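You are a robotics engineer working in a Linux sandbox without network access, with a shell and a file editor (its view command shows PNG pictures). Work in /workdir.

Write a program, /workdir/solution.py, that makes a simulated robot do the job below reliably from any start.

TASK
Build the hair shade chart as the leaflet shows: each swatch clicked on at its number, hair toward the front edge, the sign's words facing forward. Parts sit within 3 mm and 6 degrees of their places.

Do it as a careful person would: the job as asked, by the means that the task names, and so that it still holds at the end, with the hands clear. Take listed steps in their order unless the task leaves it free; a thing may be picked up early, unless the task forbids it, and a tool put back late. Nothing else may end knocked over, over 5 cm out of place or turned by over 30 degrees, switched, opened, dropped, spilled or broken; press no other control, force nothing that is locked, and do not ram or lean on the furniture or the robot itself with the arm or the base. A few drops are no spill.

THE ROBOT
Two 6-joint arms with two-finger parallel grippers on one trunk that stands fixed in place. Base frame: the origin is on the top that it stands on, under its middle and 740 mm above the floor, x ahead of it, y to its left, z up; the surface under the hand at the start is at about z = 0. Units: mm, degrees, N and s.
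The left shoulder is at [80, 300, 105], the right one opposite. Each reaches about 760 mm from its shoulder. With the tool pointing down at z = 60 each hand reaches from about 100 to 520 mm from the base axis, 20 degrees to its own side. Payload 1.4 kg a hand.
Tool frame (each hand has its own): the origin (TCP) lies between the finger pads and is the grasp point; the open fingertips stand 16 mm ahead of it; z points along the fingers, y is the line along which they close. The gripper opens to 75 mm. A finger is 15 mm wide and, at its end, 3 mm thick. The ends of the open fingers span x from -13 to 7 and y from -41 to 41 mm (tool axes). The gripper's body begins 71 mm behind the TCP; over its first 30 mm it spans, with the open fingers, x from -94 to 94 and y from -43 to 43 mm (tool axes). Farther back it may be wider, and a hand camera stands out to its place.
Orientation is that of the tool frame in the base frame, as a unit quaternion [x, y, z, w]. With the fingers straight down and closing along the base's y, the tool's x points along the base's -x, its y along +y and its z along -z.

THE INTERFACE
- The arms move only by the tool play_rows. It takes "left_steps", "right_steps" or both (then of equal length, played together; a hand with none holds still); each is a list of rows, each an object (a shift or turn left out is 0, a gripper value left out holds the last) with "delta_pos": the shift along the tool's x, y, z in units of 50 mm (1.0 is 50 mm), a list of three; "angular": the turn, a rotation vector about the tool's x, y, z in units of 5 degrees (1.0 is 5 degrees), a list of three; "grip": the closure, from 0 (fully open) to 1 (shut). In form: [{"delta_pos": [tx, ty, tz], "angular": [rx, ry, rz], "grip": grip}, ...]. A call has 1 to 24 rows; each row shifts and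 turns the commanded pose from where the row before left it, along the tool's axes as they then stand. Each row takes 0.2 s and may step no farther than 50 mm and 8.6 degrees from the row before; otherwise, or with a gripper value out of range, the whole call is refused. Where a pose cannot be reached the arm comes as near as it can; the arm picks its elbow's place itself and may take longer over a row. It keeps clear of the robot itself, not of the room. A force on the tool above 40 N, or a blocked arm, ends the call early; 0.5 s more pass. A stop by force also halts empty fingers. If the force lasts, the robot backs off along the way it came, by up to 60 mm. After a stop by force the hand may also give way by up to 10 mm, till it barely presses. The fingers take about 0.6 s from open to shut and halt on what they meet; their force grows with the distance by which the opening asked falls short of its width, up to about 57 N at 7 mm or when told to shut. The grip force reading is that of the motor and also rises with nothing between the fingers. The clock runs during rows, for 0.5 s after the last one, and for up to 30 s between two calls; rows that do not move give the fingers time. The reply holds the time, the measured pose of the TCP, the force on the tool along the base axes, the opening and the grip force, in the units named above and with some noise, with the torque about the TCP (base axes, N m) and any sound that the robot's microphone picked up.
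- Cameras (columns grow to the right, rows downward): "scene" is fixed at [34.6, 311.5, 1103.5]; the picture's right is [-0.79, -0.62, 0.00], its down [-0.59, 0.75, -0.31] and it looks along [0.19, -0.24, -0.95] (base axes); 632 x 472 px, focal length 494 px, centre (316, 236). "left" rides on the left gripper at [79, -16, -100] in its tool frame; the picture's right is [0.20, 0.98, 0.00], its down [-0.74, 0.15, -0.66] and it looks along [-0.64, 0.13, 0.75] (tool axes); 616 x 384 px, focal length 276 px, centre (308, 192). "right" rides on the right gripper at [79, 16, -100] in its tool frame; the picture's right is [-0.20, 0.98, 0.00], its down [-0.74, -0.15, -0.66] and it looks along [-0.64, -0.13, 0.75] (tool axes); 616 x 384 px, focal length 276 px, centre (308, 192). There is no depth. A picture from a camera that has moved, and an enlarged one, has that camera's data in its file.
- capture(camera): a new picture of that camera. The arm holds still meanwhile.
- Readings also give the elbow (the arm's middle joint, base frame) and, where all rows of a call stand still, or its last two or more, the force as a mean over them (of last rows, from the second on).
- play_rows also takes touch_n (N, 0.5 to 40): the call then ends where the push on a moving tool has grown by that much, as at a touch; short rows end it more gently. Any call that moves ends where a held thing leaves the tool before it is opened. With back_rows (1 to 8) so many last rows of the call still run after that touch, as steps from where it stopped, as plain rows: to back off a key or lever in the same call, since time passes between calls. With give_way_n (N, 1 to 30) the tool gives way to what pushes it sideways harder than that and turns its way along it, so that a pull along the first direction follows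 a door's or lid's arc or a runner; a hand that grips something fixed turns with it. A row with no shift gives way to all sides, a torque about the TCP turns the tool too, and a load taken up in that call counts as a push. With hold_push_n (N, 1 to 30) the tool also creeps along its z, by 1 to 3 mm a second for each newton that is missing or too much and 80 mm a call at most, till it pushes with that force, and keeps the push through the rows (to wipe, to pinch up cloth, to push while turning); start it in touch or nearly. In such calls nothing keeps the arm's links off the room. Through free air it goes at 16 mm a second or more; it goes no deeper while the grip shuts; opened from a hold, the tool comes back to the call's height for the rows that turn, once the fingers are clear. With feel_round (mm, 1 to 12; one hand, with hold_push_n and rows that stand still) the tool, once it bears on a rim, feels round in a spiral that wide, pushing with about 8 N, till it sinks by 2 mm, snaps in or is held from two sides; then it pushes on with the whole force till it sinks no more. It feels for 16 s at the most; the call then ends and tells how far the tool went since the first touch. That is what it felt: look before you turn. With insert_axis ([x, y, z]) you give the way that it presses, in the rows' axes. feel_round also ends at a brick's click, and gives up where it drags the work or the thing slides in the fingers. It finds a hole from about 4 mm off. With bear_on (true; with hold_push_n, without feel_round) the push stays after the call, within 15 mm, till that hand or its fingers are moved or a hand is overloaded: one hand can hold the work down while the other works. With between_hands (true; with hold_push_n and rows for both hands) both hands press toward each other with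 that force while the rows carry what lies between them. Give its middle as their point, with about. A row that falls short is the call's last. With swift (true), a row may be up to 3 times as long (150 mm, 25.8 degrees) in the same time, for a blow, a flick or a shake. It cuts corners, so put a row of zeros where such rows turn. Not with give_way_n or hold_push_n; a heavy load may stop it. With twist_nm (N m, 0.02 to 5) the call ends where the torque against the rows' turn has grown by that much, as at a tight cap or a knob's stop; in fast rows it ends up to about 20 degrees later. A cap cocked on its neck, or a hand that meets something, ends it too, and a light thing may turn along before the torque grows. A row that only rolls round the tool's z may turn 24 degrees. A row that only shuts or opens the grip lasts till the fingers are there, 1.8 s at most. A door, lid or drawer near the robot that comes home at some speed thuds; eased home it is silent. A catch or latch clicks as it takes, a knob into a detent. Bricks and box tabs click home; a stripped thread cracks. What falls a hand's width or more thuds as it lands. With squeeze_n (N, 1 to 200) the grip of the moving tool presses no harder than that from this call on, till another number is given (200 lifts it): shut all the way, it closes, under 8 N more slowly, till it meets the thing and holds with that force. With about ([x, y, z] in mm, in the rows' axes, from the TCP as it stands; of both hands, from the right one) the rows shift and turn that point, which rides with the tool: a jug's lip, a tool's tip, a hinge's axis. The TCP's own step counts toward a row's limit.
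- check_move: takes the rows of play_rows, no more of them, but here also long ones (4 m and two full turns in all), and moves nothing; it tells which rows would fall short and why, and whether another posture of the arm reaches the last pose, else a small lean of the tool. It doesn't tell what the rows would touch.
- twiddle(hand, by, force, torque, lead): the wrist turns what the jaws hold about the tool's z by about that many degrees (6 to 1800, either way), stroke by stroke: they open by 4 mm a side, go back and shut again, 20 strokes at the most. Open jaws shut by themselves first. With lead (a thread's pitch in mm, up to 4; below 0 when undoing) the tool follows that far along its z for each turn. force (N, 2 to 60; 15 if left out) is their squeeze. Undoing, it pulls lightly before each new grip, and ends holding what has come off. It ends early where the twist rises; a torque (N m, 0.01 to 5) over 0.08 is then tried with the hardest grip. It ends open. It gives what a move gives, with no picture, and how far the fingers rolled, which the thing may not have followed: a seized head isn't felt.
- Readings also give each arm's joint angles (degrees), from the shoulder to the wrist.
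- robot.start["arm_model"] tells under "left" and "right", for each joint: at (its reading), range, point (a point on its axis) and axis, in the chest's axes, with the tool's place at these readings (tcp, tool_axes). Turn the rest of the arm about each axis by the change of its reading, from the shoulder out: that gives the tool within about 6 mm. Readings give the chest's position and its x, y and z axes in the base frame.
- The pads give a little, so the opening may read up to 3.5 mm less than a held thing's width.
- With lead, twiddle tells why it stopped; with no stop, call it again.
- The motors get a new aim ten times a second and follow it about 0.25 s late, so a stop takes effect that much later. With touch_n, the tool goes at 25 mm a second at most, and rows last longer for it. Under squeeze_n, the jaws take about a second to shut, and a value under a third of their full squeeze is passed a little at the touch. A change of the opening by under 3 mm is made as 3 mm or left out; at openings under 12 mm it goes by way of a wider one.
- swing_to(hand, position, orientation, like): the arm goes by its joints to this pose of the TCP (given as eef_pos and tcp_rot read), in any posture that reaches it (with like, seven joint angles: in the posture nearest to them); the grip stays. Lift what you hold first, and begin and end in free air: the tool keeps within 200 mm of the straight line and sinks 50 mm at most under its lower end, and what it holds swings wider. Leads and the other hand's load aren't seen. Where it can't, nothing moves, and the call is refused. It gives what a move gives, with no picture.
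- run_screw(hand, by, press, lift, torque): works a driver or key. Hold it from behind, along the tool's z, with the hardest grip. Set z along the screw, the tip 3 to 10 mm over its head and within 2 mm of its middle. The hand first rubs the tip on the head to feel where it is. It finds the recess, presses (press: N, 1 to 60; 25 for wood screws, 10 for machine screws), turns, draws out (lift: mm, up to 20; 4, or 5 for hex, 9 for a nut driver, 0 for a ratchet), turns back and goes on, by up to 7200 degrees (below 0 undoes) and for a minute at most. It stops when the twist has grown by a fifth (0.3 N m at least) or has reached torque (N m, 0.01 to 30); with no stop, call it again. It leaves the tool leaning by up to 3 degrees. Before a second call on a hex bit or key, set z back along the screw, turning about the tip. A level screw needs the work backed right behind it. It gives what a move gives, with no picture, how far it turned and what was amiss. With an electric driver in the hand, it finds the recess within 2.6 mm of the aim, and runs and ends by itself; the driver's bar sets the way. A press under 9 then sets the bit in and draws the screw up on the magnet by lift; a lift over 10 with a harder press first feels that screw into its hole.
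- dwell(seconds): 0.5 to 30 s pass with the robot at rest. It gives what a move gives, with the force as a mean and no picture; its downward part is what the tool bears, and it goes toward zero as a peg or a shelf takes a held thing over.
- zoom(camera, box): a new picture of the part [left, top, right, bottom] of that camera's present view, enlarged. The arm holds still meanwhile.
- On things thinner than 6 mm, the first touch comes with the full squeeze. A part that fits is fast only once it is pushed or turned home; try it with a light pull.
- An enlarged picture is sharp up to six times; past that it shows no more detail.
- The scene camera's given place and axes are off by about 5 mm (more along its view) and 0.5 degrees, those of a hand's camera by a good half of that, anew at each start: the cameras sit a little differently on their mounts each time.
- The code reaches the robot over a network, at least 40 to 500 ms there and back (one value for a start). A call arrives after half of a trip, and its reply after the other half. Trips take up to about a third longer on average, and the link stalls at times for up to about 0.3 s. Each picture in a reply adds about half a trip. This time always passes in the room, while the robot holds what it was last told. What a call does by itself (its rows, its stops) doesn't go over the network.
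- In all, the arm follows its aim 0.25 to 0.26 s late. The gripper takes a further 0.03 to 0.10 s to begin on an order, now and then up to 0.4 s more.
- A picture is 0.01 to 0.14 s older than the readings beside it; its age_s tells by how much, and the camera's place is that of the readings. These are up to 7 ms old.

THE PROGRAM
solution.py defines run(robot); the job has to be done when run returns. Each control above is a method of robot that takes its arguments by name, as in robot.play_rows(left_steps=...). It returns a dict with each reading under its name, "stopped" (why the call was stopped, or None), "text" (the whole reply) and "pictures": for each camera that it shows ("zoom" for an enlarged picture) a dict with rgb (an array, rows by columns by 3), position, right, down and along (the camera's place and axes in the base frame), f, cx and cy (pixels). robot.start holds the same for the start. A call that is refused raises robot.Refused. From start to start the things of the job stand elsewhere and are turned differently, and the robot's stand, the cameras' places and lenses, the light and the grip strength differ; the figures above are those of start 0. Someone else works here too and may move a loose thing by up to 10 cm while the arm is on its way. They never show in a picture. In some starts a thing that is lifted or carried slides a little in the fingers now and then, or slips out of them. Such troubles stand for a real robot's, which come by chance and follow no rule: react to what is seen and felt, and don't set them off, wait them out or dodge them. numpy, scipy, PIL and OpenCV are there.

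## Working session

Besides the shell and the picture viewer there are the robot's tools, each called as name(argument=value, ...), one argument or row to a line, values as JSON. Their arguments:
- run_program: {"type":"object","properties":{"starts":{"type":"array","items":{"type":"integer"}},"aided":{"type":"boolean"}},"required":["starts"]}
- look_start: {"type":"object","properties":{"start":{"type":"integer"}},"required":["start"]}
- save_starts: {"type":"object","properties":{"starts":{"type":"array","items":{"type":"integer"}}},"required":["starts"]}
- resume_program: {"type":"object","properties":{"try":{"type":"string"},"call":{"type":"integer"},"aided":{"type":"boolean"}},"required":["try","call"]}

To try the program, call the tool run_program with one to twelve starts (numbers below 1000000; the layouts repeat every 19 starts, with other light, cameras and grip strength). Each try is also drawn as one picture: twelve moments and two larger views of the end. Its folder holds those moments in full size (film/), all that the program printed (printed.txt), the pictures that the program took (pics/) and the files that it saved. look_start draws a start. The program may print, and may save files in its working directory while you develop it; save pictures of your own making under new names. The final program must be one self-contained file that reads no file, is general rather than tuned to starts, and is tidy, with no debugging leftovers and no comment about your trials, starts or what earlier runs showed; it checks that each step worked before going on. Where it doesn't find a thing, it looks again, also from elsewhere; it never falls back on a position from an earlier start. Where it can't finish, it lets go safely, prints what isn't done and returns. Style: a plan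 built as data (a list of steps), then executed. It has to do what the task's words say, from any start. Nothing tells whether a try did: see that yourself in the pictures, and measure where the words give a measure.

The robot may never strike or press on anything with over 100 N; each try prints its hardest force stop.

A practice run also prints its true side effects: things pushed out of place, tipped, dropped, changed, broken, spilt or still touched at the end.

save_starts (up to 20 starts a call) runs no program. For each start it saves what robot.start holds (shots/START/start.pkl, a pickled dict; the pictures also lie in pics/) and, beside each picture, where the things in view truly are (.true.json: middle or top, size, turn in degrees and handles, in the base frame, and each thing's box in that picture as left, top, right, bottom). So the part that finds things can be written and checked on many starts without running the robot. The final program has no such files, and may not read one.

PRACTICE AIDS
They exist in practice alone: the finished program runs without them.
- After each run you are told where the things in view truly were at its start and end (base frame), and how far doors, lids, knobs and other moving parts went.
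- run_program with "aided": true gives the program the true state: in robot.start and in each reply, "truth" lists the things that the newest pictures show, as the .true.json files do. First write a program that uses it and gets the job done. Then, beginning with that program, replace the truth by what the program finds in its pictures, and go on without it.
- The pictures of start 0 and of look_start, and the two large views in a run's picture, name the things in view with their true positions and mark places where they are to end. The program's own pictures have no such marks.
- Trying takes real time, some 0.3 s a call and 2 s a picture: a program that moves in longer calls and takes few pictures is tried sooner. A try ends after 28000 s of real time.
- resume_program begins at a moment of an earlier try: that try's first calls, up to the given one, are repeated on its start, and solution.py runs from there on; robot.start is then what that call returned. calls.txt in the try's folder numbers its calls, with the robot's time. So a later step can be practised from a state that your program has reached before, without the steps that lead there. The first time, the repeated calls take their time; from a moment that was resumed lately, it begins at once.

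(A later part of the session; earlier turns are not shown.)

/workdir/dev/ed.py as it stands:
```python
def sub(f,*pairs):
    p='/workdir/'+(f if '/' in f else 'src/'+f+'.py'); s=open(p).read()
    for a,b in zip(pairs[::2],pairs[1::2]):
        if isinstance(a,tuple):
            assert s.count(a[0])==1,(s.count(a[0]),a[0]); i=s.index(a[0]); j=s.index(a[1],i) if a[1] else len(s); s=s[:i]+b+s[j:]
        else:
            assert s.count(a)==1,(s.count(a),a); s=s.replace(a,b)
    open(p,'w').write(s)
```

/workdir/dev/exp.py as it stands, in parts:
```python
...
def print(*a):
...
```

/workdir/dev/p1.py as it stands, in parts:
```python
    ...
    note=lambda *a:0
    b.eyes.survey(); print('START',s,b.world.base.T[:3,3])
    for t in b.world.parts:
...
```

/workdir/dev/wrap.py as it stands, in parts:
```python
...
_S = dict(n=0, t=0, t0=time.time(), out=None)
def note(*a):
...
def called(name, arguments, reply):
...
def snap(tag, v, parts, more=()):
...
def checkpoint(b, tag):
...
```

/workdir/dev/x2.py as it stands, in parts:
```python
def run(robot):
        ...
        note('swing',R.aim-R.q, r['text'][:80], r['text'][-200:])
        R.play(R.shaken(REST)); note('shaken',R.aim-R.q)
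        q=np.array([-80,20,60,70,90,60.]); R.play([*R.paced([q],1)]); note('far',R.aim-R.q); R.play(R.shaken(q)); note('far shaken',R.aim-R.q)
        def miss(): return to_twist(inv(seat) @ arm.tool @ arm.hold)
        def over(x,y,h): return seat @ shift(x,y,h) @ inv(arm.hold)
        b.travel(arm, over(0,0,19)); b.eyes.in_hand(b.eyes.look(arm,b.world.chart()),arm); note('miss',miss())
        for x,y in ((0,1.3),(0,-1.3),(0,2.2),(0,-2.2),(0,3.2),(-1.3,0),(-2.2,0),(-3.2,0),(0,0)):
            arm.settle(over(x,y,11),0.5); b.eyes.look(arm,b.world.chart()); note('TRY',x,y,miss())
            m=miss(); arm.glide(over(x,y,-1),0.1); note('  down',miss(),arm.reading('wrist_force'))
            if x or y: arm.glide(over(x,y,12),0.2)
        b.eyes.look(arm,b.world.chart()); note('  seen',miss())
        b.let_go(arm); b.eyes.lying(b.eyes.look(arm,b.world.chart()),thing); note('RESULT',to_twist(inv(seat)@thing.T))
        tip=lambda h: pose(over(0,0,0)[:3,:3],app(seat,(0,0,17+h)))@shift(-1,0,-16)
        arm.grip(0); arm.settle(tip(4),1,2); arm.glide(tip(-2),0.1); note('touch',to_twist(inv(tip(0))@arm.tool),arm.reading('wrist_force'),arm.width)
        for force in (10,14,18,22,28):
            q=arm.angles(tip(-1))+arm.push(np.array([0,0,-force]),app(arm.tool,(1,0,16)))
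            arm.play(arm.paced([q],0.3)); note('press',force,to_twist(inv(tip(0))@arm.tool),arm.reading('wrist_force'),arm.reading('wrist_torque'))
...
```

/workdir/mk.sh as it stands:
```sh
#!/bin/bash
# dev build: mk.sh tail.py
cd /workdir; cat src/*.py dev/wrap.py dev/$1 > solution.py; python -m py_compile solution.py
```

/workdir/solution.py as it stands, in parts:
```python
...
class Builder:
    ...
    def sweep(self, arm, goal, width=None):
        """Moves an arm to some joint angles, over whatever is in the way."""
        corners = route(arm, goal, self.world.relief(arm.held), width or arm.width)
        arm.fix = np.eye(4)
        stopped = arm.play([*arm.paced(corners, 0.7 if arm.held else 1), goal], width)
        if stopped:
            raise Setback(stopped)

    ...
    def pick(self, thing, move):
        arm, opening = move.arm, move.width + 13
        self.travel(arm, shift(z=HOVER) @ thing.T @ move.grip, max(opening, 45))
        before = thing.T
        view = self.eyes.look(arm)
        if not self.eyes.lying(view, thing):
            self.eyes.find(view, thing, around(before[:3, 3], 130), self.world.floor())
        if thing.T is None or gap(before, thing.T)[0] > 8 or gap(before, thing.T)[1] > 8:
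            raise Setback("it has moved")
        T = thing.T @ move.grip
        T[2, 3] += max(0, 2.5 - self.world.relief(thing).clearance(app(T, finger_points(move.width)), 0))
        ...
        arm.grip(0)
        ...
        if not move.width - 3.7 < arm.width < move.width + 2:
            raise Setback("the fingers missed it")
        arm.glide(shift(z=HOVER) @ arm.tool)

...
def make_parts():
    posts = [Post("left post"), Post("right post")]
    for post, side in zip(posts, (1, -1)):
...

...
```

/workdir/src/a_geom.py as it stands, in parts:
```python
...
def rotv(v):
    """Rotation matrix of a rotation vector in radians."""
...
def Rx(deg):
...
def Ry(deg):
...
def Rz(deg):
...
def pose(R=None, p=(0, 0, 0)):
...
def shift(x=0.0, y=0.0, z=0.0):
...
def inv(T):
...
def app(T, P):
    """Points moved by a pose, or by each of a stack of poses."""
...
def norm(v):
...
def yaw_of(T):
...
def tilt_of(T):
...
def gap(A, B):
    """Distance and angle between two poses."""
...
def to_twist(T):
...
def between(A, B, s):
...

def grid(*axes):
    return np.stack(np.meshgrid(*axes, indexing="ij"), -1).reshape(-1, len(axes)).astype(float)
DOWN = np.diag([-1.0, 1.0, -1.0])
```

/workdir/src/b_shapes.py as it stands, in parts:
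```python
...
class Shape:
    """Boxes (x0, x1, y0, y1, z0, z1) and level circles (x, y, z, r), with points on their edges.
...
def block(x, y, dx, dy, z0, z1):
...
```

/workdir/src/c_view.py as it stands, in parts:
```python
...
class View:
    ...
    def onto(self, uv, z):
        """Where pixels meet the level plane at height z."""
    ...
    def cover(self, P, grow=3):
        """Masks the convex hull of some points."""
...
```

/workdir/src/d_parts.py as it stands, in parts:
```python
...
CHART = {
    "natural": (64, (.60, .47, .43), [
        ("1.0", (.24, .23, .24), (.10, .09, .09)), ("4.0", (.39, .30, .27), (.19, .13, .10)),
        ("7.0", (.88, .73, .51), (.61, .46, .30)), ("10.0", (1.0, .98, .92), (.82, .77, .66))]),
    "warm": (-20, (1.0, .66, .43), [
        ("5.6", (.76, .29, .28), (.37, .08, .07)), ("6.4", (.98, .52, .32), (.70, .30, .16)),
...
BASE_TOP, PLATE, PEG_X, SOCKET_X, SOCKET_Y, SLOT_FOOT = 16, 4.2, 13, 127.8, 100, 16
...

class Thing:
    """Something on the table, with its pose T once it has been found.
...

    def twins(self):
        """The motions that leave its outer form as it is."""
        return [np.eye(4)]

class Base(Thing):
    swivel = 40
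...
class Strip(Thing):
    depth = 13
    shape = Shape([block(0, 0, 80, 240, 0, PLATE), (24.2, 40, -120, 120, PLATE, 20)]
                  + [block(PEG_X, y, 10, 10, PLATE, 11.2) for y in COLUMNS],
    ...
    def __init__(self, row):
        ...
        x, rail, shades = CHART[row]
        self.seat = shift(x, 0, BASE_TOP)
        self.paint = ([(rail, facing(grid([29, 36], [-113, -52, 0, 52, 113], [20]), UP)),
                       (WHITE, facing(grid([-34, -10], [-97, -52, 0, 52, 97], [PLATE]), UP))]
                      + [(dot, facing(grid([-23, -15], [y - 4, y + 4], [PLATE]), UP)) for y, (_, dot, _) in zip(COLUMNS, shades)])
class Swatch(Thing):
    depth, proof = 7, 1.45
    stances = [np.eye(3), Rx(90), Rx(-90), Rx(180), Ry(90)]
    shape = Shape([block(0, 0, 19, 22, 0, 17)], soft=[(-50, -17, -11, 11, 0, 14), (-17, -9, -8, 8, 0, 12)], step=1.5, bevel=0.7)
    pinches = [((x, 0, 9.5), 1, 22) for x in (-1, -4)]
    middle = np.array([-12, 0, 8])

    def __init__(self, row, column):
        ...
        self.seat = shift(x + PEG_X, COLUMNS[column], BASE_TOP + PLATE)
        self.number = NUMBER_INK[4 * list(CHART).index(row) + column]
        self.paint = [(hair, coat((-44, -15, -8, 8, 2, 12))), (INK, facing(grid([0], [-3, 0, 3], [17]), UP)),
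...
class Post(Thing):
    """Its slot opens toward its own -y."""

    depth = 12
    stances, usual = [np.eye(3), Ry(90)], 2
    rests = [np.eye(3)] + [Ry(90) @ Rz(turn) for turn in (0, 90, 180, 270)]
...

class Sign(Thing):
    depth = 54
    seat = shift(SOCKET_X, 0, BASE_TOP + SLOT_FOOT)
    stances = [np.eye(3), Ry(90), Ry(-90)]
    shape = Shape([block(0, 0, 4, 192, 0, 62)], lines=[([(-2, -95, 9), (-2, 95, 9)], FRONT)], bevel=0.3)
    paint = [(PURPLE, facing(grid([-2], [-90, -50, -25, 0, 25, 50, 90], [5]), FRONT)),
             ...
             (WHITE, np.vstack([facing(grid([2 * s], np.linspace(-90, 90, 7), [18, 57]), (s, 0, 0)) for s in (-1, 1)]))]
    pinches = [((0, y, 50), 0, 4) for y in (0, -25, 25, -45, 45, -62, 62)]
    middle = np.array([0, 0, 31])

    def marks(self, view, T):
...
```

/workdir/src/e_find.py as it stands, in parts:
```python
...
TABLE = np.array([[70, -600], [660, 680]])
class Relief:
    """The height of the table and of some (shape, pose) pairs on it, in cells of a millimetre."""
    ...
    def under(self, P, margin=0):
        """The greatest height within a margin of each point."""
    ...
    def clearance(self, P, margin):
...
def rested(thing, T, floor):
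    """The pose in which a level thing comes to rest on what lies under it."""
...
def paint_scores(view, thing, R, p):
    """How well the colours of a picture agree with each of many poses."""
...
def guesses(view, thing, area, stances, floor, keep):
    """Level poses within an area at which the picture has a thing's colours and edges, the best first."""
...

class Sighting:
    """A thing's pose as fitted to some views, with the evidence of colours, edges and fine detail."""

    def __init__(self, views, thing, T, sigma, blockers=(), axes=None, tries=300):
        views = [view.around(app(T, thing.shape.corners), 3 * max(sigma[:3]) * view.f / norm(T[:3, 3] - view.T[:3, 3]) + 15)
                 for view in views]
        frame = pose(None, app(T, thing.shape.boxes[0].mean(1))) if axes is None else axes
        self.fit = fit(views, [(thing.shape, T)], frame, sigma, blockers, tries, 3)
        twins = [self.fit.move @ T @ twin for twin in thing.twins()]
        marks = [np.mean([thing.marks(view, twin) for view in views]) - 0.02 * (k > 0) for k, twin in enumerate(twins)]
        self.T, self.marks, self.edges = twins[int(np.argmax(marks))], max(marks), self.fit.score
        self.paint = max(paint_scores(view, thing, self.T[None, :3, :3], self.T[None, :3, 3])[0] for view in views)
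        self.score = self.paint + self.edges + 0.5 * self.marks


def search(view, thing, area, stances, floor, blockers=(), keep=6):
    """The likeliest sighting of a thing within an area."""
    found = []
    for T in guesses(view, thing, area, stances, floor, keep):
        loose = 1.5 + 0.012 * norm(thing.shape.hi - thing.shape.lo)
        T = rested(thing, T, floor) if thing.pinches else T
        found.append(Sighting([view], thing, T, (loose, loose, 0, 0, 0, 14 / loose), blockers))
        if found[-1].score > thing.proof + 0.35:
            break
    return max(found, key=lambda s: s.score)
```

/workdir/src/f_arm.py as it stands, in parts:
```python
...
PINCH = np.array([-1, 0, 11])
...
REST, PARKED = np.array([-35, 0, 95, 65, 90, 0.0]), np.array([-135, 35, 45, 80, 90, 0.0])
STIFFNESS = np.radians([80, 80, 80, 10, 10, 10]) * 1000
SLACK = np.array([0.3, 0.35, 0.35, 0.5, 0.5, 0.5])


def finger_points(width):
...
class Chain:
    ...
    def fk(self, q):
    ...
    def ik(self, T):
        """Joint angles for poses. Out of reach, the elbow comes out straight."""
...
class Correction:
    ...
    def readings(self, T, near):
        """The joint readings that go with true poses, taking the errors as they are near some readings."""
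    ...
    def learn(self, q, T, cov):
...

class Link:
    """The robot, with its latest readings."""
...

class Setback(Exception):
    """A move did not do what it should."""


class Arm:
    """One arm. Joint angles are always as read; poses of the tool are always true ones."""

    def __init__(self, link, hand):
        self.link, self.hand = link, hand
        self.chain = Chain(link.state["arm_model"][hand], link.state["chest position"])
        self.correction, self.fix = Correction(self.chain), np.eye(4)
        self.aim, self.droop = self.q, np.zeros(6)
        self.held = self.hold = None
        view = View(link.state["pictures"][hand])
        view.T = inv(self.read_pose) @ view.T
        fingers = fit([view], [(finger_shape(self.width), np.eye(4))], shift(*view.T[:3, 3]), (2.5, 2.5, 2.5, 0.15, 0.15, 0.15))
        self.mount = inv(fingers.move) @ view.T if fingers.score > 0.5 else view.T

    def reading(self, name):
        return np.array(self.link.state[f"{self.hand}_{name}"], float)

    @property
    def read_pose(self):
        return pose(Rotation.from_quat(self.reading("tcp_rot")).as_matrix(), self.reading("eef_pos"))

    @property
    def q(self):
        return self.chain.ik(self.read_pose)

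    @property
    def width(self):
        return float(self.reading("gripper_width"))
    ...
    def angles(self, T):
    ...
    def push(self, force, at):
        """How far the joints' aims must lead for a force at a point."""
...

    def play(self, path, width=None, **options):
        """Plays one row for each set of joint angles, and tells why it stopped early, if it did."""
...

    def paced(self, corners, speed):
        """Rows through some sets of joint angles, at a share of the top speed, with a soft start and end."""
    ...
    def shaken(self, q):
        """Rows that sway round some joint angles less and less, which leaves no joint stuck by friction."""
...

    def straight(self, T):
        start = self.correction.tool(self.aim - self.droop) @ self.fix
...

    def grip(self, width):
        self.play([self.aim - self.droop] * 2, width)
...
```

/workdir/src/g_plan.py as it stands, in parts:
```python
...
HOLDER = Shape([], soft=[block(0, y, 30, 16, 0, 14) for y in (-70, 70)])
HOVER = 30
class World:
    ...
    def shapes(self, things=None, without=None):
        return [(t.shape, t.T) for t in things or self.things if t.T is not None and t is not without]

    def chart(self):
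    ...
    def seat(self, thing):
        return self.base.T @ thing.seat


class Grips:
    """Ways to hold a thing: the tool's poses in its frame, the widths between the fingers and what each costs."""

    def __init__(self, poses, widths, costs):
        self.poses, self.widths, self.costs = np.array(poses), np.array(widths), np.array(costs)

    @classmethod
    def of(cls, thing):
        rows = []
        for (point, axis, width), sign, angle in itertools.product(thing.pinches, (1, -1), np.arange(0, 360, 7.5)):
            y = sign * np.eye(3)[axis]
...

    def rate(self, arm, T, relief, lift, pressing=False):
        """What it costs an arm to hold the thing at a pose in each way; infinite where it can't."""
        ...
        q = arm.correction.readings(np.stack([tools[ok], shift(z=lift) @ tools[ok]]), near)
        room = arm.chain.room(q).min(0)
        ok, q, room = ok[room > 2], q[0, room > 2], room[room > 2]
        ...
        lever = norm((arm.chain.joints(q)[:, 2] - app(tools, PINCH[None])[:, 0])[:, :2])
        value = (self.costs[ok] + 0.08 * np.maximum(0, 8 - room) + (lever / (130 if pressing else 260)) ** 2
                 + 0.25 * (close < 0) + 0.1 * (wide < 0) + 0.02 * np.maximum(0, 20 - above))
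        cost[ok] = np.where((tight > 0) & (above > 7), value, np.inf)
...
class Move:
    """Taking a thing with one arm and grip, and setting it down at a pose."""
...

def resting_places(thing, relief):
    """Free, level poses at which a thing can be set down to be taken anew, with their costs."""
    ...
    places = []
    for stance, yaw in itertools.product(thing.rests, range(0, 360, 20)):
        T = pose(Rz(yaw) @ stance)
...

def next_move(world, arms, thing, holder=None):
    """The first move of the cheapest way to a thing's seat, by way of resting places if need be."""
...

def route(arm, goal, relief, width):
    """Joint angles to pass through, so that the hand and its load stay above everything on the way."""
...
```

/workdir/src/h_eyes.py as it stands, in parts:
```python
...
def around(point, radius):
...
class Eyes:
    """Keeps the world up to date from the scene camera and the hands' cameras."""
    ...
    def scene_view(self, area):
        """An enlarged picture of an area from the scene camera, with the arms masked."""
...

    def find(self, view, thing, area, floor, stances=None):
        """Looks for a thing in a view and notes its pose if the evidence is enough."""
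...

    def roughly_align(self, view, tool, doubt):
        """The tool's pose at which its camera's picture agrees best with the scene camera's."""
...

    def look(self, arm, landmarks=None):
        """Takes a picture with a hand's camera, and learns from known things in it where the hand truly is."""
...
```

```bash
cd /workdir; cp -r src /tmp/src_008; python - <<'E'
import sys; sys.path.insert(0,'dev')
from ed import sub
sub('a_geom','def grid(*axes):','''def turned_about(point, R):
    return pose(R, point - R @ point)


def grid(*axes):''')
sub('d_parts',('class Thing:','class Base(Thing)'),'''class Entry:
    """One stage of fitting a part: it is aimed at the first pose on the base and led through the others.

    The probes are points of the part. They are aimed within some millimetres in x and y, and the part has gone in
    if they end less than `under` above their final height. If not, the stage is tried again with the next nudge.
    """

    RING = np.array([(0, 0), (0, 0), (-1, 0), (0, 1), (0, -1), (1, 0), (-1.4, 1.4), (-1.4, -1.4), (1.4, 1.4), (1.4, -1.4)])
    LINE = np.outer([0, 0, 1, -1, 0.5, -0.5, 2, -2, 1.5, -1.5, 3, -3, 4, -4], (1, 0))

    def __init__(self, poses, probes, within, under, nudges):
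        self.poses, self.probes, self.within, self.under, self.nudges = np.array(poses), probes, within, under, nudges


class Thing:
    """Something on the table, with its pose T once it has been found.

    paint: (colour, points with normals). stances: the ways it can lie, of which the first `usual` are likely.
    rests: the ways it may be set down. pinches: (point, closing axis, width). seat: its place on the base.
    """

    stances = rests = [np.eye(3)]
    pinches, seat, clicks = (), None, False
    swivel, usual, proof, grip_step, rest_fee = 180, 1, 1.1, 7.5, 1

    def __init__(self, name):
        self.name, self.T, self.clues = name, None, []
        self.seated = self.clicked = False

    def marks(self, view, T):
        """How well the fine detail agrees with a pose: above 0 for, below 0 against."""
        return 0.0

    def twins(self):
        """The motions that leave its outer form as it is."""
        return [np.eye(4)]

    def seen_at(self, T, view):
        """Takes a new pose, turned the way that the fine detail in the last few views speaks for."""
        clues = [(view, T)] + self.clues[:3]
        twin = max(self.twins(), key=lambda twin: sum(0.6 ** age * self.marks(v, P @ twin) for age, (v, P) in enumerate(clues)))
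        self.T, self.clues = T @ twin, [(v, P @ twin) for v, P in clues]


''',
'''    depth = 13
''','',
'''        self.seat = shift(x, 0, BASE_TOP)
''','''        self.seat = shift(x, 0, BASE_TOP)
        self.entries = [Entry([shift(z=z) @ self.seat for z in (16.5, -5)], grid([-4], [-109, 109], [0]), 1, 5, 1.6 * Entry.RING)]
''',
'''    depth, proof = 7, 1.45
''','''    clicks, proof = True, 1.45
''',
'''    shape = Shape([block(0, 0, 19, 22, 0, 17)]''','''    rests = [np.eye(3), Ry(90)]
    shape = Shape([block(0, 0, 19, 22, 0, 17)]''',
'''for x in (-1, -4)]
''','''for x in (-1, -4)] + [((0, 0, 8.5), 2, 17)]
''',
'''        self.number = NUMBER''','''        self.entries = [Entry([shift(z=z) @ self.seat for z in (10.5, -7)], np.zeros((1, 3)), 0.8, 2.5, 1.4 * Entry.RING)]
        self.number = NUMBER''',
'''    """Its slot opens toward its own -y."""

    depth = 12
''','''    """Its slot opens toward its own -y. It goes in leaning: one corner dips into the socket and is drawn to its walls."""

''',
'''    def twins(self):
        return [shift(z=35) @ pose(Rx(flip) @ Rz(turn)) @ shift(z=-35) for''','''    def __init__(self, name, side):
        super().__init__(name)
        socket, facing_in = shift(SOCKET_X, side * SOCKET_Y, BASE_TOP), pose(Rz(90 - 90 * side))
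        self.seat = socket @ facing_in
        way = [socket @ shift(-out, side * out, z) @ turned_about((-9, 9 * side, 0), Ry(-lean) @ Rx(-side * lean)) @ facing_in
               for out, z, lean in ((-3, 15, 6), (-3, 8, 6), (5, 6, 6), (5, 3, 5), (3, 1, 1), (0, -5, 0))]
        self.entries = [Entry(way, np.zeros((1, 3)), 1.3, 4, 1.6 * Entry.RING)]

    def twins(self):
        return [turned_about(self.middle, Rx(flip) @ Rz(turn)) for''',
'''class Sign(Thing):
    depth = 54
''','''class Sign(Thing):
    """It goes in one corner at a time, the right one first."""

    grip_step, rest_fee = 3.75, 5
''',
'''    pinches = [((0, y, 50), 0, 4) for y in (0, -25, 25, -45, 45, -62, 62)]
    middle = np.array([0, 0, 31])
''','''    pinches = [((0, y, 52), 0, 4) for y in sorted(range(-70, 71, 10), key=abs)]
    middle = np.array([0, 0, 31])

    def __init__(self, name):
        super().__init__(name)
        right, left = corners = grid([0], [-96, 96], [0])
        way = [self.seat @ shift(0, y, z) @ turned_about(right, Rx(roll))
               for y, z, roll in ((2, 57.5, 5), (2, 45, 5), (-2, 44, 4), (-2, 41, 1), (0, 30, 0), (0, -4, 0))]
        self.entries = [Entry(way[:2], [right], (0.5, 1.2), 50, 0.9 * Entry.LINE),
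                        Entry(way[2:4], [left], (0.5, 1.2), 50, 0.9 * Entry.LINE),
                        Entry(way[4:], corners, 2, 4, 1.5 * Entry.RING)]
''')

sub('e_find',('class Sighting:',''),'''class Sighting:
    """A thing's pose as fitted to a view, with the evidence of colours, edges and fine detail."""

    def __init__(self, view, thing, T, sigma, blockers=(), axes=None, tries=300):
        border = 3 * max(sigma[:3]) * view.f / norm(T[:3, 3] - view.T[:3, 3]) + 15
        self.view = view.around(app(T, thing.shape.corners), border)
        frame = pose(None, app(T, thing.shape.boxes[0].mean(1))) if axes is None else axes
        self.fit = fit([self.view], [(thing.shape, T)], frame, sigma, blockers, tries, 3)
        self.T, self.edges = self.fit.move @ T, self.fit.score
        self.paint, self.marks = self.looks_like(thing)
        self.score = self.paint + self.edges + 0.5 * self.marks

    def looks_like(self, thing):
        return (paint_scores(self.view, thing, self.T[None, :3, :3], self.T[None, :3, 3])[0],
                max(thing.marks(self.view, self.T @ twin) for twin in thing.twins()))


def search(view, thing, area, floor, blockers=(), keep=6):
    """The likeliest sighting of a thing within an area."""
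    found, loose = [], 1.5 + 0.012 * norm(thing.shape.hi - thing.shape.lo)
    for tried, stance in enumerate(thing.stances, 1):
        for T in guesses(view, thing, area, [stance], floor, keep):
            T = rested(thing, T, floor) if thing.pinches else T
            found.append(Sighting(view, thing, T, (loose, loose, 0, 0, 0, 14 / loose), blockers))
            if found[-1].score > thing.proof + 0.35:
                break
        if tried >= thing.usual and max(seen.score for seen in found) > thing.proof:
            break
    return max(found, key=lambda seen: seen.score)
''')

sub('f_arm',
'''SLACK = np.array([0.3, 0.35, 0.35, 0.5, 0.5, 0.5])
''','''SLACK, LAG = np.array([0.3, 0.35, 0.35, 0.5, 0.5, 0.5]), np.array([0.12, 0.33, 0.33, 0.28, 0.25, 0.2])
''',
('class Link:','class Arm:'),'''class Setback(Exception):
    """A move did not do what it should."""


class Link:
    """The robot, with its latest readings, how often it was stopped and whether a click was last heard to hold."""

    def __init__(self, robot):
        self.robot, self.state, self.stops, self.clicked = robot, robot.start, 0, False

    def call(self, name, **arguments):
        try:
            reply = getattr(self.robot, name)(**arguments)
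        except self.robot.Refused as refusal:
            raise Setback(f"{name} was refused: {refusal}") from refusal
        called(name, arguments, reply)  #D
        if "left_eef_pos" in reply:
            self.state = reply
        self.stops += bool(reply.get("stopped"))
        snapped, popped = (str(reply.get("heard")).rfind(sound) for sound in ("snap", "pop"))
        if snapped != popped:
            self.clicked = snapped > popped
        return reply

    def picture(self, camera, box=None):
        if box is None:
            return self.call("capture", camera=camera)["pictures"][camera]
        return self.call("zoom", camera=camera, box=[float(b) for b in box])["pictures"]["zoom"]


''',
'''        self.aim, self.droop = self.q, np.zeros(6)
        self.held = self.hold = None
''','''        self.aim, self.droop, self.anchored = self.q, np.zeros(6), None
        self.held = self.hold = self.first_hold = self.taken_at = None
''',
('    def play(self, path','    def paced('),'''    def anchor(self):
        """Rows are steps from the commanded pose, which a stop shifts. This sets it to a known one again."""
        if self.anchored != self.link.stops:
            self.link.call("swing_to", hand=self.hand, position=list(self.reading("eef_pos")),
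                           orientation=list(self.reading("tcp_rot")), like=list(self.reading("joint angles")))
            self.anchored = self.link.stops

    def play(self, path, width=None):
        """Plays one row for each set of joint angles."""
        limits = self.chain.limits + (0.5, -0.5)
        limits[2, 0] = 5 - self.chain.kink
        aims = [self.aim]
        for q in np.clip(np.array(path) + self.droop, *limits.T):
            distance, angle = gap(self.chain.fk(aims[-1]), self.chain.fk(q))
            aims += list(np.linspace(aims[-1], q, int(max(distance / 48, angle / 8.3)) + 2)[1:])
        poses = self.chain.fk(np.array(aims))
        rows = [{"delta_pos": list(x[:3] / 50), "angular": list(x[3:] / 5)} for x in map(to_twist, inv(poses[:-1]) @ poses[1:])]
        if width is not None:
            rows[0]["grip"] = float(np.clip(1 - width / 75, 0, 1))
        for first in range(0, len(rows), 24):
            stopped = self.link.call("play_rows", **{self.hand + "_steps": rows[first:first + 24]})["stopped"]
            if stopped:
                self.aim = self.q
                raise Setback(stopped)
        self.aim = aims[-1]

''',
'''        if self.anchored != self.link.stops:
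''','''        if self.anchored != self.link.stops:
            q = self.q
''',
'''            self.anchored = self.link.stops
''','''            self.aim, self.droop, self.anchored = q, np.zeros(6), self.link.stops
''',
('    def straight(self, T):','    def grip(self'),'''    def straight(self, poses, speed):
        """Rows along straight lines through some poses, each joint's aim leading by what its friction takes."""
        poses = [self.correction.tool(self.aim - self.droop) @ self.fix, *poses]
        path = self.paced([self.angles(between(A, B, s)) for A, B in zip(poses, poses[1:]) for s in (1 / 3, 2 / 3, 1)], speed)
        trends = itertools.accumulate(np.diff([self.q, *path], axis=0), lambda trend, step: np.clip(trend + step / 0.4, -1, 1),
                                      initial=np.zeros(6))
        return path + LAG * np.array(list(trends))[1:]

    def glide(self, T, speed=0.25, width=None):
        self.play(self.straight([T], speed), width)

    def settle(self, *poses, width=None):
        """Brings the tool to a pose nearby, by way of others, as closely as its friction allows."""
        q = self.angles(poses[-1])
        path = self.straight(poses, 0.22)[:-1] if gap(self.tool, poses[-1])[0] > 5 else []
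        self.play([*path, *self.shaken(q)], width)
        note("   settle", to_twist(inv(poses[-1]) @ self.tool), q - self.q, self.droop)  #D
        if gap(self.tool, poses[-1])[0] > 8:
            self.anchored = None
            raise Setback("the hand is held up")
        miss = q - self.q
        self.droop = np.clip(self.droop + 0.8 * miss - 0.45 * np.clip(miss, -0.25, 0.25), -1.2, 1.2)

''')

sub('g_plan',
'''        return self.base.T @ thing.seat

''','''        return self.base.T @ thing.seat

    def in_place(self, thing):
        return thing.T is not None and np.all(np.less(gap(thing.T, self.seat(thing)), (4.5, 7)))

    def way_in(self, thing):
        """The poses that a part passes on its way to its seat, from where it first hovers."""
        poses = self.base.T @ np.concatenate([entry.poses for entry in thing.entries])
        return [shift(-2, 0, 10) @ poses[0], *poses]

''',
'np.arange(0, 360, 7.5)):','np.arange(0, 360, thing.grip_step)):',
('    def rate(self, arm','        room = arm'),'''    def rate(self, arm, T, others, relief):
        """What it costs an arm to hold the thing at a pose, and to reach some others, in each way; infinite where it can't."""
        cost = np.full(len(self.poses), np.inf)
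        tools = T @ self.poses
        ok = np.flatnonzero((tools[:, 2, 2] < -0.3) & (np.abs(tools[:, 2, 1]) < 0.6))
        near = np.clip(arm.chain.ik(pose(Ry(-15) @ DOWN, T[:3, 3])), *arm.chain.limits.T)
        q = arm.correction.readings(np.array([T, *others])[:, None] @ self.poses[ok], near)
''',
'''(lever / (130 if pressing else 260)) ** 2
''','''(lever / 190) ** 2 + 0.02 * np.maximum(0, q[:, 0] - 70)
''',
'''def resting_places(thing, relief):''','''def lifted(thing, T):
    """A pose straight above, at which the fingers are clear of where the thing stood."""
    return shift(z=max(HOVER, 0.6 * np.ptp(app(T, thing.shape.corners)[:, 2]))) @ T


def resting_places(thing, rests, relief):''',
'itertools.product(thing.rests,','itertools.product(rests,',
('def next_move(','def route('),'''def next_move(world, arms, thing):
    """The first move of the cheapest way to a thing's seat, by way of resting places if need be."""
    relief, grips, seat = world.relief(thing), Grips.of(thing), world.seat(thing)

    def rate(T, others=None):
        return np.concatenate([grips.rate(arm, T, others or [shift(z=HOVER) @ T], relief) for arm in arms])

    def move(costs, targets):
        row, column = np.unravel_index(costs.argmin(), costs.shape)
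        hand, k = divmod(column, len(grips.poses))
        return Move(costs.min(), arms[hand], grips.poses[k], grips.widths[k], targets[row], row == 0)

    taking, seating = rate(thing.T), rate(seat, world.way_in(thing))
    best = move((taking + seating)[None], [seat])
    for rests in thing.rests[:1], thing.rests:
        if not best.cost > taking.min() + thing.rest_fee + (0.2 if len(rests) == 1 else 1.8):
            break
        places = resting_places(thing, rests, relief)
        fees = np.array([thing.rest_fee + fee for _, fee in places]).reshape(-1, 1)
        there = np.array([rate(T) for T, _ in places]).reshape(len(places), len(seating))
        from_grip = seating
        for _ in range(4):
            from_place = fees + (there + from_grip).min(1, keepdims=True)
            from_grip = np.minimum(from_grip, (there + from_place).min(0, initial=np.inf))
        best = move(taking + np.vstack([seating, there + from_place]), [seat] + [T for T, _ in places])
    return best if np.isfinite(best.cost) else None


''',
('def lifted(','def resting_places'),'''def headroom(thing, T, tool):
    """How far a tool at a thing must rise for its fingers to pass over it."""
    return max(HOVER, app(T, thing.shape.corners)[:, 2].max() - app(tool, PINCH)[2] + 16)


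''')

sub('h_eyes',
('    def find(self, view','    def roughly_align'),'''    def find(self, view, thing, area, floor, doubt=0.0):
        """Looks for a thing in a view and notes its pose if the evidence is enough."""
        seen = search(view, thing, area, floor, self.world.shapes(self.world.parts, thing))
        note("  find", thing.name, seen.T[:3, 3], round(yaw_of(seen.T)), round(tilt_of(seen.T)), np.array([seen.paint, seen.edges, seen.marks]))  #D
        if seen.score > thing.proof + doubt:
            thing.clues = []
            thing.seen_at(seen.T, seen.view)
        return seen.score > thing.proof + doubt

    def confirm(self, view, thing, T):
        """Whether the scene camera shows a thing at about a pose. A loose thing's pose follows if it has crept."""
        seen = Sighting(view, thing, T, (2, 2, 0, 0, 0, 1.5), self.world.shapes(self.world.parts, thing))
        note("  confirm", thing.name, seen.fit.twist, np.array([seen.paint, seen.edges, seen.marks]))  #D
        there = seen.score > thing.proof - 0.15
        if there and not thing.seated:
            thing.T = seen.T if max(gap(seen.T, T)) > 2 else T
        return there

    def check_chart(self, view):
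        """Follows the base if it has moved, and takes back the seats of parts that aren't seen in them."""
        world, base = self.world, self.world.base
        found = fit([view], world.shapes(world.chart()), base.T, (3, 3, 0, 0, 0, 1))
        note("  chart", found.twist, round(found.score, 2), found.count)  #D
        if found.score > 0.4:
            base.T = found.move @ base.T
        elif not self.find(view, base, around(base.T[:3, 3], 130), Relief([]), -0.25):
            return
        for part in world.chart()[1:]:
            part.T = world.seat(part)
        for part in world.chart()[1:]:
            part.seated = self.confirm(view, part, part.T)
        snap("chart", view, world.shapes())  #D

    def survey(self):
        """Finds everything from the scene camera."""
        world, view, table = self.world, self.scene_view(TABLE), Relief([])
        if self.levelling is None:
            if not self.find(view, world.base, TABLE, table):
                raise Setback("the base is not to be seen")
            self.levelling = inv(fit([view], world.shapes([world.base]), world.base.T, (5, 5, 9, 0, 0, 0.5)).move)
            view.T = self.levelling @ view.T
        else:
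            self.check_chart(view)
        self.scene = view.around(grid(*TABLE.T, [0, 80]))
        for thing, place in zip([*world.trays, world.leaflet], ((0, 330, 0), (0, -330, 0), (280, 0, 0))):
            if thing.T is None or not self.confirm(view, thing, thing.T):
                self.find(view, thing, around(app(world.base.T, place), 240), table)
        missing = [part for part in world.parts if not part.seated and (part.T is None or not self.confirm(view, part, part.T))]
        floor = world.floor()
        for thing in sorted([world.leaflet, *world.parts], key=missing.count):
            if self.find(view, thing, TABLE, floor) if thing in missing else thing.T is not None and not isinstance(thing, Strip):
                view.cover(app(thing.T, thing.shape.corners), 0)
        snap("survey", self.scene, world.shapes())  #D

''',
('    def look(self, arm',''),'''    def look(self, arm, at_chart=False):
        """Takes a picture with a hand's camera, and learns from known things in it where the hand truly is."""
        arm.fix = np.eye(4)
        view, tool, doubt = arm.view(), arm.tool, arm.correction.doubt(arm.q)
        sigma = np.sqrt(np.diag(doubt)) + (0.8, 0.8, 0.8, 0.2, 0.2, 0.2)
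        if norm(sigma[:3]) > 9 or norm(sigma[3:]) > 2.5:
            tool = self.roughly_align(view, tool, doubt)
            view.T, sigma = tool @ arm.mount, np.minimum(sigma, (3, 3, 3, 0.8, 0.8, 0.8))
        behind = copy.copy(view)
        behind.covered = view.covered.copy()
        for box in arm.held.shape.boxes if arm.held else ():
            behind.cover(app(tool @ arm.hold, grid(*box)), 3)
        landmarks = self.world.chart() if at_chart else self.world.things
        others = self.world.shapes([part for part in self.world.parts if part not in landmarks], arm.held)
        for widen in (1, 2.5):
            found = fit([behind], self.world.shapes(landmarks, arm.held), tool, widen * sigma, others, int(600 * widen ** 2), 3)
            note("  look", arm.hand, at_chart, found.twist, "sigma", widen * sigma, round(found.score, 2), found.count)  #D
            view.placed = found.score > 0.3 + 1 / np.sqrt(found.count + 1)
            if view.placed:
                tool = inv(found.move) @ tool
                arm.correction.learn(arm.q, tool, found.cov)
                arm.fix = inv(arm.correction.tool(arm.q)) @ tool
                break
        view.T = arm.tool @ arm.mount
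        return view

    def examine(self, view, thing):
        """Refines a loose thing's pose from a hand's view, or finds it nearby, or else marks it as lost."""
        world, floor = self.world, self.world.floor()
        outline = app(thing.T, thing.shape.corners)
        sink, lean = (0.8, 1) if np.ptp(np.r_[floor.under(outline), floor.under(outline, 4)]) < 1 else (2.5, 3)
        seen = Sighting(view, thing, thing.T, (2.5, 2.5, sink, lean, lean, 2.5), world.shapes(world.chart() + world.loose(), thing),
                        tries=1000)
        note("  lying", thing.name, seen.fit.twist, np.array([seen.paint, seen.edges, seen.marks]))  #D
        snap("lying", view, world.shapes(without=thing), [(thing.shape, seen.T)])  #D
        if seen.score - 0.5 * seen.paint < 0.78:
            if not self.find(view, thing, around(thing.T[:3, 3], 130), floor, 0.1):
                thing.T = None
            return
        kin = [part for part in world.loose() if type(part) is type(thing)]
        likest = max(kin, key=lambda part: sum(seen.looks_like(part)) + 0.15 * (part is thing))
        if likest is not thing:
            note("  IT IS", likest.name)  #D
            thing.T = likest.T if likest.T is not None and gap(likest.T, seen.T)[0] > 15 else None
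        likest.seen_at(seen.T, seen.view)

    def in_hand(self, view, arm):
        """Refines how the held thing sits between the fingers, where it may have slid."""
        thing, tool = arm.held, arm.tool
        T, axes = tool @ arm.first_hold, tool @ shift(*PINCH)
        seen = Sighting(view, thing, T, (1.5, 0.5, 1, 0.4, 1, 0.4), axes=axes)
        note("  in hand", thing.name, seen.fit.twist, np.array([seen.paint, seen.edges, seen.marks]))  #D
        if seen.edges < 0.62:
            slid = Sighting(view, thing, T, (5, 0.5, 5, 0.5, 12, 0.5), axes=axes, tries=1500)
            note("  slid?", thing.name, slid.fit.twist, np.array([slid.paint, slid.edges, slid.marks]))  #D
            if slid.score > seen.score + 0.15:
                seen, arm.first_hold = slid, inv(tool) @ slid.T
        snap("held", view, self.world.shapes(without=thing), [(thing.shape, seen.T)])  #D
        if seen.edges < 0.35:
            raise Setback("it is not seen between the fingers")
        arm.hold = inv(tool) @ seen.T
''')
sub('g_plan','''        return [(t.shape, t.T) for t in things or self.things if t.T is not None and t is not without]
''','''        return [(t.shape, t.T) for t in (self.things if things is None else things) if t.T is not None and t is not without]

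    def loose(self):
        return [part for part in self.parts if not part.seated]
''')
E
cat > src/i_job.py <<'E'


# ---------------------------------------------------------------- the job

LOOKOUTS = np.array([(5, 0, 100, 68, 90, 0), (45, 5, 100, 62, 90, 30), (50, 25, 75, 70, 100, -50)], float)
PRESS_FORCES = (24, 33)


class Builder:
    def __init__(self, robot, parts):
        self.link, self.world = Link(robot), World(parts)
        self.arms = [Arm(self.link, hand) for hand in ("left", "right")]
        self.eyes = Eyes(self.link, self.arms, self.world)

    # Moving about

    def sweep(self, arm, goal, width=None):
        """Moves an arm to some joint angles, over whatever is in the way."""
        arm.anchor()
        arm.fix = np.eye(4)
        corners = route(arm, goal, self.world.relief(arm.held), width or arm.width)
        arm.play([*arm.paced(corners, 0.7 if arm.held else 1), goal], width)

    def clear_away(self, but=None):
        for arm in self.arms:
            if arm is not but and arm.q[0] > REST[0] + 5:
                self.sweep(arm, REST)

    def travel(self, arm, T, width=None):
        self.clear_away(but=arm)
        arm.fix = np.eye(4)
        self.sweep(arm, arm.angles(T), width)

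    # Looking

    def survey(self):
        """Swings both arms out of the scene camera's sight and finds everything."""
        aside = np.r_[-90, REST[1:]]
        for arm in self.arms:
            self.sweep(arm, aside)
            arm.play(arm.paced([PARKED], 1))
        try:
            self.eyes.survey()
        finally:
            for arm in self.arms:
                arm.play(arm.paced([aside, REST], 1))

    def lookouts(self):
        """Views of the table from the hands' cameras."""
        for arm, q in itertools.product(reversed(self.arms), LOOKOUTS):
            self.clear_away(but=arm)
            self.sweep(arm, q, 75)
            yield self.eyes.look(arm)

    def get_ready(self):
        self.survey()
        sign = self.world.parts[-1]
        if sign.T is not None:
            self.world.fixtures.append((HOLDER, shift(z=-sign.T[2, 3]) @ sign.T))
        for view in self.lookouts():
            snap("cal", view, self.world.shapes())  #D

    def hunt(self, thing):
        """Looks for a lost thing from the scene camera and then from the hands."""
        self.survey()
        for view in self.lookouts() if thing.T is None else ():
            if self.eyes.find(view, thing, around(view.onto(view.c, 0), 250), self.world.floor(), 0.1):
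                break

    def sight(self, arm):
        """Where the held part is over the chart, by a fresh picture."""
        view = self.eyes.look(arm, at_chart=True)
        if not view.placed:
            self.stale = True
            raise Setback("the chart is not where it was")
        self.eyes.in_hand(view, arm)

    # Handling a part

    def approach(self, thing, move):
        """Hovers over a thing and tells whether it lies as the move expects."""
        expected, tool = thing.T, thing.T @ move.grip
        self.travel(move.arm, shift(z=headroom(thing, thing.T, tool)) @ tool, max(move.width + 13, 45))
        self.eyes.examine(self.eyes.look(move.arm), thing)
        return thing.T is not None and max(gap(expected, thing.T)) < 8

    def pick(self, thing, move):
        arm, T = move.arm, thing.T @ move.grip
        T[2, 3] += max(0, 2.5 - self.world.relief(thing).clearance(app(T, finger_points(move.width + 2)), 0))
        arm.settle(shift(z=headroom(thing, thing.T, T) - 10) @ T, T, width=move.width + 13)
        if gap(arm.tool, T)[0] > 2:
            arm.settle(T)
        arm.grip(0)
        note("  width", arm.width)  #D
        if not max(move.width - 4, 1.5) < arm.width < move.width + 2:
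            raise Setback("the fingers missed it")
        hold, pinch, axis = inv(arm.tool) @ thing.T, app(move.grip, PINCH), np.abs(move.grip[:3, 1]).argmax()
        squared = rotv(np.cross(hold[:3, axis] * np.sign(hold[1, axis]), (0, 1, 0))) @ hold[:3, :3]
        arm.hold = arm.first_hold = pose(squared, app(hold, pinch) * (1, 0, 1) - squared @ pinch)
        arm.held, arm.taken_at = thing, arm.tool
        thing.clicked = self.link.clicked = False
        arm.glide(shift(z=HOVER) @ arm.tool)

    def let_go(self, arm):
        """Opens the fingers with the arm relaxed, and lifts them clear."""
        thing, rise = arm.held, HOVER
        if thing:
            thing.T, arm.held = arm.tool @ arm.hold, None
            rise = headroom(thing, thing.T, arm.tool)
        arm.play([arm.q] * 3, min(arm.width + 13, 75))
        arm.glide(shift(z=rise) @ arm.tool)

    def put_down(self, thing, move):
        arm = move.arm
        self.travel(arm, shift(z=20) @ move.target @ inv(arm.hold))
        self.eyes.in_hand(self.eyes.look(arm), arm)
        arm.play(arm.straight([shift(z=z) @ move.target @ inv(arm.hold) for z in (12, -2)], 0.2))
        self.let_go(arm)
        thing.T = pose(move.target[:3, :3], np.r_[thing.T[:2, 3], move.target[2, 3]])

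    def enter(self, arm, entry):
        """Leads the held part through one stage of its way in, again and again till it has gone in."""
        def probes(T):
            return app(arm.tool @ arm.hold, entry.probes) - app(T, entry.probes)

        for nudge in entry.nudges:
            way = self.world.base.T @ shift(*nudge) @ entry.poses
            arm.settle(shift(z=max(0, -probes(way[0])[:, 2].min())) @ arm.tool, way[0] @ inv(arm.hold))
            self.sight(arm)
            for _ in range(4):
                note("  aim", nudge, probes(way[0]))  #D
                if (np.abs(probes(way[0])[:, :2]) < entry.within).all():
                    break
                arm.settle(way[0] @ inv(arm.hold))
            way = way @ inv(arm.hold)
            arm.play([*arm.straight(way[1:], 0.1), *arm.shaken(arm.angles(way[-1]))[2:]])
            note("  DOWN", probes(self.world.seat(arm.held)), arm.reading("wrist_force"))  #D
            if probes(self.world.seat(arm.held))[:, 2].max() < entry.under:
                return
        raise Setback("it does not go in")

    def insert(self, thing, move):
        arm = move.arm
        self.travel(arm, self.world.way_in(thing)[0] @ inv(arm.hold))
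        self.sight(arm)
        for entry in thing.entries:
            self.enter(arm, entry)
        self.let_go(arm)
        thing.T = move.target
        self.eyes.examine(self.eyes.look(arm, at_chart=True), thing)
        note("  RESULT", thing.name, thing.T is not None and to_twist(inv(move.target) @ thing.T))  #D

    def press_home(self, thing, move):
        """Presses on a swatch's clip with the shut fingertips till it is heard to click."""
        arm, R = move.arm, (self.world.seat(thing) @ move.grip)[:3, :3]
        tip, top = np.array([1 - np.clip(30 * R[2, 0], -3, 3), 0, 16]), app(self.world.seat(thing), (0, 0, thing.shape.hi[2]))
        above, touching, clear = (pose(R, top + (0, 0, z) - R @ tip) for z in (5, -2.5, 18))
        for force in PRESS_FORCES:
            arm.settle(above, width=0)
            pressing = arm.angles(touching) + np.outer([0.15, 0.4, 0.7, 0.92, 1, 1, 0.7, 0.35, 0.1], arm.push(np.array([0, 0, -force]), top))
            arm.play([*arm.straight([touching], 0.1), *pressing, *map(arm.angles, (touching, above, clear))])
            note("  pressed", force, self.link.clicked)  #D
            if self.link.clicked:
                return

    def recover(self):
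        """Brings both hands into free air and empty. What is still held goes back to where it was taken."""
        for arm in self.arms:
            thing = arm.held
            if thing:
                arm.grip(0)
            if thing and arm.width < 1.5:
                thing.T = arm.held = None
            if arm.held:
                arm.glide(shift(z=max(0, 95 - app(arm.tool @ arm.hold, thing.shape.corners)[:, 2].min())) @ arm.tool)
                self.travel(arm, shift(z=HOVER) @ arm.taken_at)
                arm.glide(arm.taken_at, 0.15)
            if arm.held or self.world.relief().clearance(app(arm.tool, finger_points(arm.width)), 10) < 5:
                self.let_go(arm)

    def advance(self, thing):
        """Takes a part one move nearer to being fitted."""
        checkpoint(self, thing.name)  #D
        if thing.T is None or self.stale:
            self.stale = False
            self.hunt(thing)
        move = None if thing.T is None else next_move(self.world, self.arms, thing)
        if move is None:
            self.stale = True
            raise Setback("it is not to be seen" if thing.T is None else "no hand can take it")
        note(" move", move.arm.hand, round(move.cost, 2), move.final, move.target[:3, 3], round(yaw_of(move.target)), round(tilt_of(move.target)), "grip", move.grip[:3, 2], app(move.grip, PINCH))  #D
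        if not self.approach(thing, move):
            return
        self.link.clicked = thing.clicked
        if not self.world.in_place(thing) or thing.stuck:
            self.pick(thing, move)
            checkpoint(self, "picked")  #D
            (self.insert if move.final else self.put_down)(thing, move)
        if self.world.in_place(thing):
            if thing.clicks and not self.link.clicked:
                self.press_home(thing, move)
            thing.T, thing.clicked = self.world.seat(thing), self.link.clicked
            thing.stuck = thing.clicks and not thing.clicked
            thing.seated = not thing.stuck

    stale = False

    def fit(self, thing):
        setbacks = 0
        for _ in range(12):
            if thing.seated or setbacks > 3:
                return
            try:
                self.advance(thing)
            except Setback as trouble:
                print(f"{thing.name}: {trouble}")
                note("SETBACK", trouble)  #D
                setbacks += 1
                self.recover()

    def inspect(self):
        self.clear_away()
        self.eyes.check_chart(self.eyes.scene_view(around(self.world.base.T[:3, 3], 170)))


def make_parts():
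    return [*map(Strip, CHART), *(Swatch(row, column) for row in CHART for column in range(4)),
            Post("left post", 1), Post("right post", -1), Sign("sign")]
E
sed -i 's/self.seated = self.clicked = False/self.seated = self.clicked = self.stuck = False/' src/d_parts.py
cat > dev/x1.py <<'E'
def run(robot):
    _S['robot']=robot
    try:
        b=Builder(robot,make_parts()); b.get_ready()
        for p in b.world.parts:
            b.fit(p)
            if p.name=='fashion strip': b.inspect()
        b.inspect()
        note('END',[p.name for p in b.world.loose()],[p.name for p in b.world.parts if p.clicks and not p.clicked])
        checkpoint(b,'end')
    except Exception: note(traceback.format_exc())
E
./mk.sh x1.py; cd dev; sed -i 's/b.eyes.survey();/b.eyes.survey();b.world.fixtures.append((HOLDER,shift(z=-6)@b.world.parts[-1].T));/' p1.py; python p1.py 2 7
```

```text
  find base [327.23  77.16   0.  ] 0 0 [0.77 0.58 0.  ]
  find left tray [332.1  386.33   0.  ] 0 0 [0.48 0.52 0.  ]
  find right tray [ 333.59 -230.41    0.  ] 0 0 [0.33 0.41 0.  ]
  find leaflet [529.79  60.06   4.5 ] 1 60 [0.33 0.65 0.  ]
  find natural strip [224.21 385.57   5.98] 0 0 [0.68 0.69 0.  ]
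  find warm strip [439.44 386.75   6.  ] 0 0 [0.81 0.73 0.  ]
  find fashion strip [329.14 342.04   5.96] -175 0 [0.84 0.76 0.  ]
  find swatch 1.0 [ 406.15 -172.71   -0.  ] 2 0 [0.43 0.78 0.06]
  find swatch 4.0 [ 406.2  -225.71   -0.  ] 1 0 [0.63 0.74 0.47]
  find swatch 7.0 [ 491.43 -154.78   11.  ] 5 90 [ 0.66  0.47 -0.13]
  find swatch 10.0 [ 490.44 -143.23   -0.  ] -74 0 [0.73 0.37 0.06]
  find swatch 5.6 [ 405.96 -119.83   -0.  ] 0 0 [0.64 0.77 0.45]
  find swatch 6.4 [ 486.39 -136.34   11.  ] 32 90 [0.47 0.5  0.  ]
  find swatch 8.3 [ 508.37 -152.66    9.5 ] 179 90 [ 0.6   0.55 -0.22]
  find swatch 9.5 [ 320.13 -226.13   -0.  ] -1 0 [0.62 0.75 0.46]
  find swatch V2 [ 488.01 -157.11   11.  ] 23 90 [ 0.54  0.51 -0.04]
  find swatch B1 [ 371.1  -271.13   -0.  ] 155 0 [0.73 0.85 0.61]
  find swatch T3 [ 406.22 -172.76   -0.  ] -179 0 [0.54 0.71 0.39]
  find swatch S1 [ 406.19 -172.74   -0.  ] 1 0 [0.75 0.78 0.53]
  find left post [ 331.53 -361.23   -0.  ] -172 0 [0.47 0.86 0.35]
  find right post [ 570.44 -335.      9.  ] 164 90 [0.43 0.77 0.35]
  find sign [ 471.66 -227.42   -0.  ] 0 0 [0.84 0.5  0.58]
START 2 [327.23  77.16   0.  ]
natural strip | l 0.02 t7>7 [32.  0. 12.] 0.1s
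warm strip | l 0.01 t15>15 [32.  0. 12.] 0.1s
fashion strip | l 0.01 t15>15 [32.  0. 12.] 0.1s
swatch 1.0 0.0s
swatch 4.0 | r 0.59 t30>30 [-4.  0.  9.] 0.1s
swatch 7.0 0.0s
swatch 10.0 0.0s
swatch 5.6 | r 0.55 t30>30 [-4.  0.  9.] 0.1s
swatch 6.4 0.0s
swatch 8.3 0.0s
swatch 9.5 | r 0.15 t8>8 [-4.  0. 10.] 0.1s
swatch V2 0.0s
swatch B1 | r 0.24 t8>7 [-4.  0. 10.] 0.1s
swatch T3 0.0s
swatch S1 | r 0.15 t8>8 [-4.  0. 10.] 0.1s
left post | r 1.10 t15>15 (230.0, -136.0, 60, 0) | l 0.01 t15>15 [ 0.  0. 54.] 2.9s
right post | r 3.47 t15>15 (320.0, -470.0, -10, 90) | r 2.08 t37>52 (326.0, -436.0, 180, 0) | r 0.05 t15>15 [ 0.  0. 54.] 15.4s
sign | r 0.75 t41>41 [  0. -10.  52.] 0.4s
  find base [341.25  95.39  -0.  ] -1 0 [0.9  0.54 0.  ]
  find left tray [325.71 382.5    0.  ] 0 0 [0.49 0.55 0.  ]
  find right tray [ 329.52 -236.03    0.  ] 0 0 [0.65 0.49 0.  ]
  find leaflet [517.56 -18.41   4.5 ] 2 60 [0.29 0.73 0.  ]
  find natural strip [218.14 383.81   5.9 ] 0 0 [0.82 0.69 0.  ]
  find warm strip [434.64 385.11   6.  ] 0 0 [0.89 0.76 0.  ]
  find fashion strip [326.48 384.45   6.  ] 0 0 [0.9  0.74 0.  ]
  find swatch 1.0 [ 313.93 -287.52    6.  ] 1 0 [0.67 0.9  0.66]
  find swatch 4.0 [ 399.56 -233.86    6.  ] 1 0 [0.71 0.8  0.67]
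  find swatch 7.0 [ 227.38 -182.39    5.9 ] 1 0 [0.84 0.91 0.67]
  find swatch 10.0 [ 313.04 -128.63    5.9 ] 2 0 [0.8  0.93 0.66]
  find swatch 5.6 [ 374.3  -105.53    5.9 ] 88 0 [0.82 0.84 0.56]
  find swatch 6.4 [ 212.61 -279.83    6.  ] 103 0 [0.81 0.95 0.46]
  find swatch 8.3 [ 313.41 -181.6     5.9 ] 1 0 [0.81 0.89 0.66]
  find swatch 9.5 [ 301.66 -231.62    5.98] -13 0 [0.8  0.89 0.66]
  find swatch V2 [ 227.7  -235.34    5.9 ] 1 0 [0.77 0.85 0.65]
  find swatch B1 [ 399.87 -286.74    6.  ] 1 0 [0.77 0.88 0.67]
  find swatch T3 [ 227.02 -129.31    5.9 ] 1 0 [0.82 0.89 0.67]
  find swatch S1 [ 399.32 -180.93    5.9 ] 2 0 [0.75 0.91 0.67]
  find left post [ 311.34 -333.47    6.  ] 115 0 [0.62 0.69 0.35]
  find right post [ 335.35 -444.63    9.  ] 104 90 [0.77 0.67 0.  ]
  find sign [ 465.34 -235.82    6.  ] 0 0 [0.81 0.64 0.53]
START 7 [341.25  95.39  -0.  ]
natural strip | l 0.02 t7>7 [32.  0. 12.] 0.1s
warm strip | l 0.01 t15>15 [32.  0. 12.] 0.1s
fashion strip | l 0.01 t15>15 [32.  0. 12.] 0.1s
swatch 1.0 | r 1.35 t15>15 (242.0, -64.0, 0, 0) | l 0.15 t8>7 [-4.  0. 10.] 1.7s
swatch 4.0 | r 1.24 t8>8 (242.0, -64.0, 0, 0) | l 0.15 t8>7 [-4.  0. 10.] 2.0s
swatch 7.0 | r 0.25 t23>22 [-4.  0.  9.] 0.1s
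swatch 10.0 | r 0.16 t15>15 [-4.  0. 10.] 0.1s
swatch 5.6 | r 0.99 t23>22 [-4.  0. 10.] 0.1s
swatch 6.4 | r 0.21 t22>22 [-4.  0.  9.] 0.1s
swatch 8.3 | r 0.15 t8>7 [-4.  0. 10.] 0.1s
swatch 9.5 | r 0.15 t8>7 [-4.  0. 10.] 0.1s
swatch V2 | r 1.53 t7>8 (143.0, 60.0, -40, 0) | l 0.15 t8>7 [-4.  0. 10.] 2.1s
swatch B1 | r 0.38 t8>7 [-4.  0. 10.] 0.1s
swatch T3 | l 0.15 t15>15 [-4.  0. 10.] 0.1s
swatch S1 | r 0.15 t8>7 [-4.  0. 10.] 0.1s
left post | r 1.09 t15>15 (230.0, -136.0, 60, 0) | l 0.01 t15>15 [ 0.  0. 54.] 3.0s
right post | r 2.31 t30>60 (326.0, -436.0, 20, 0) | r 0.22 t22>23 [ 0.  0. 54.] 2.9s
sign | r 1.03 t45>45 [  0. -10.  52.] 0.4s
```

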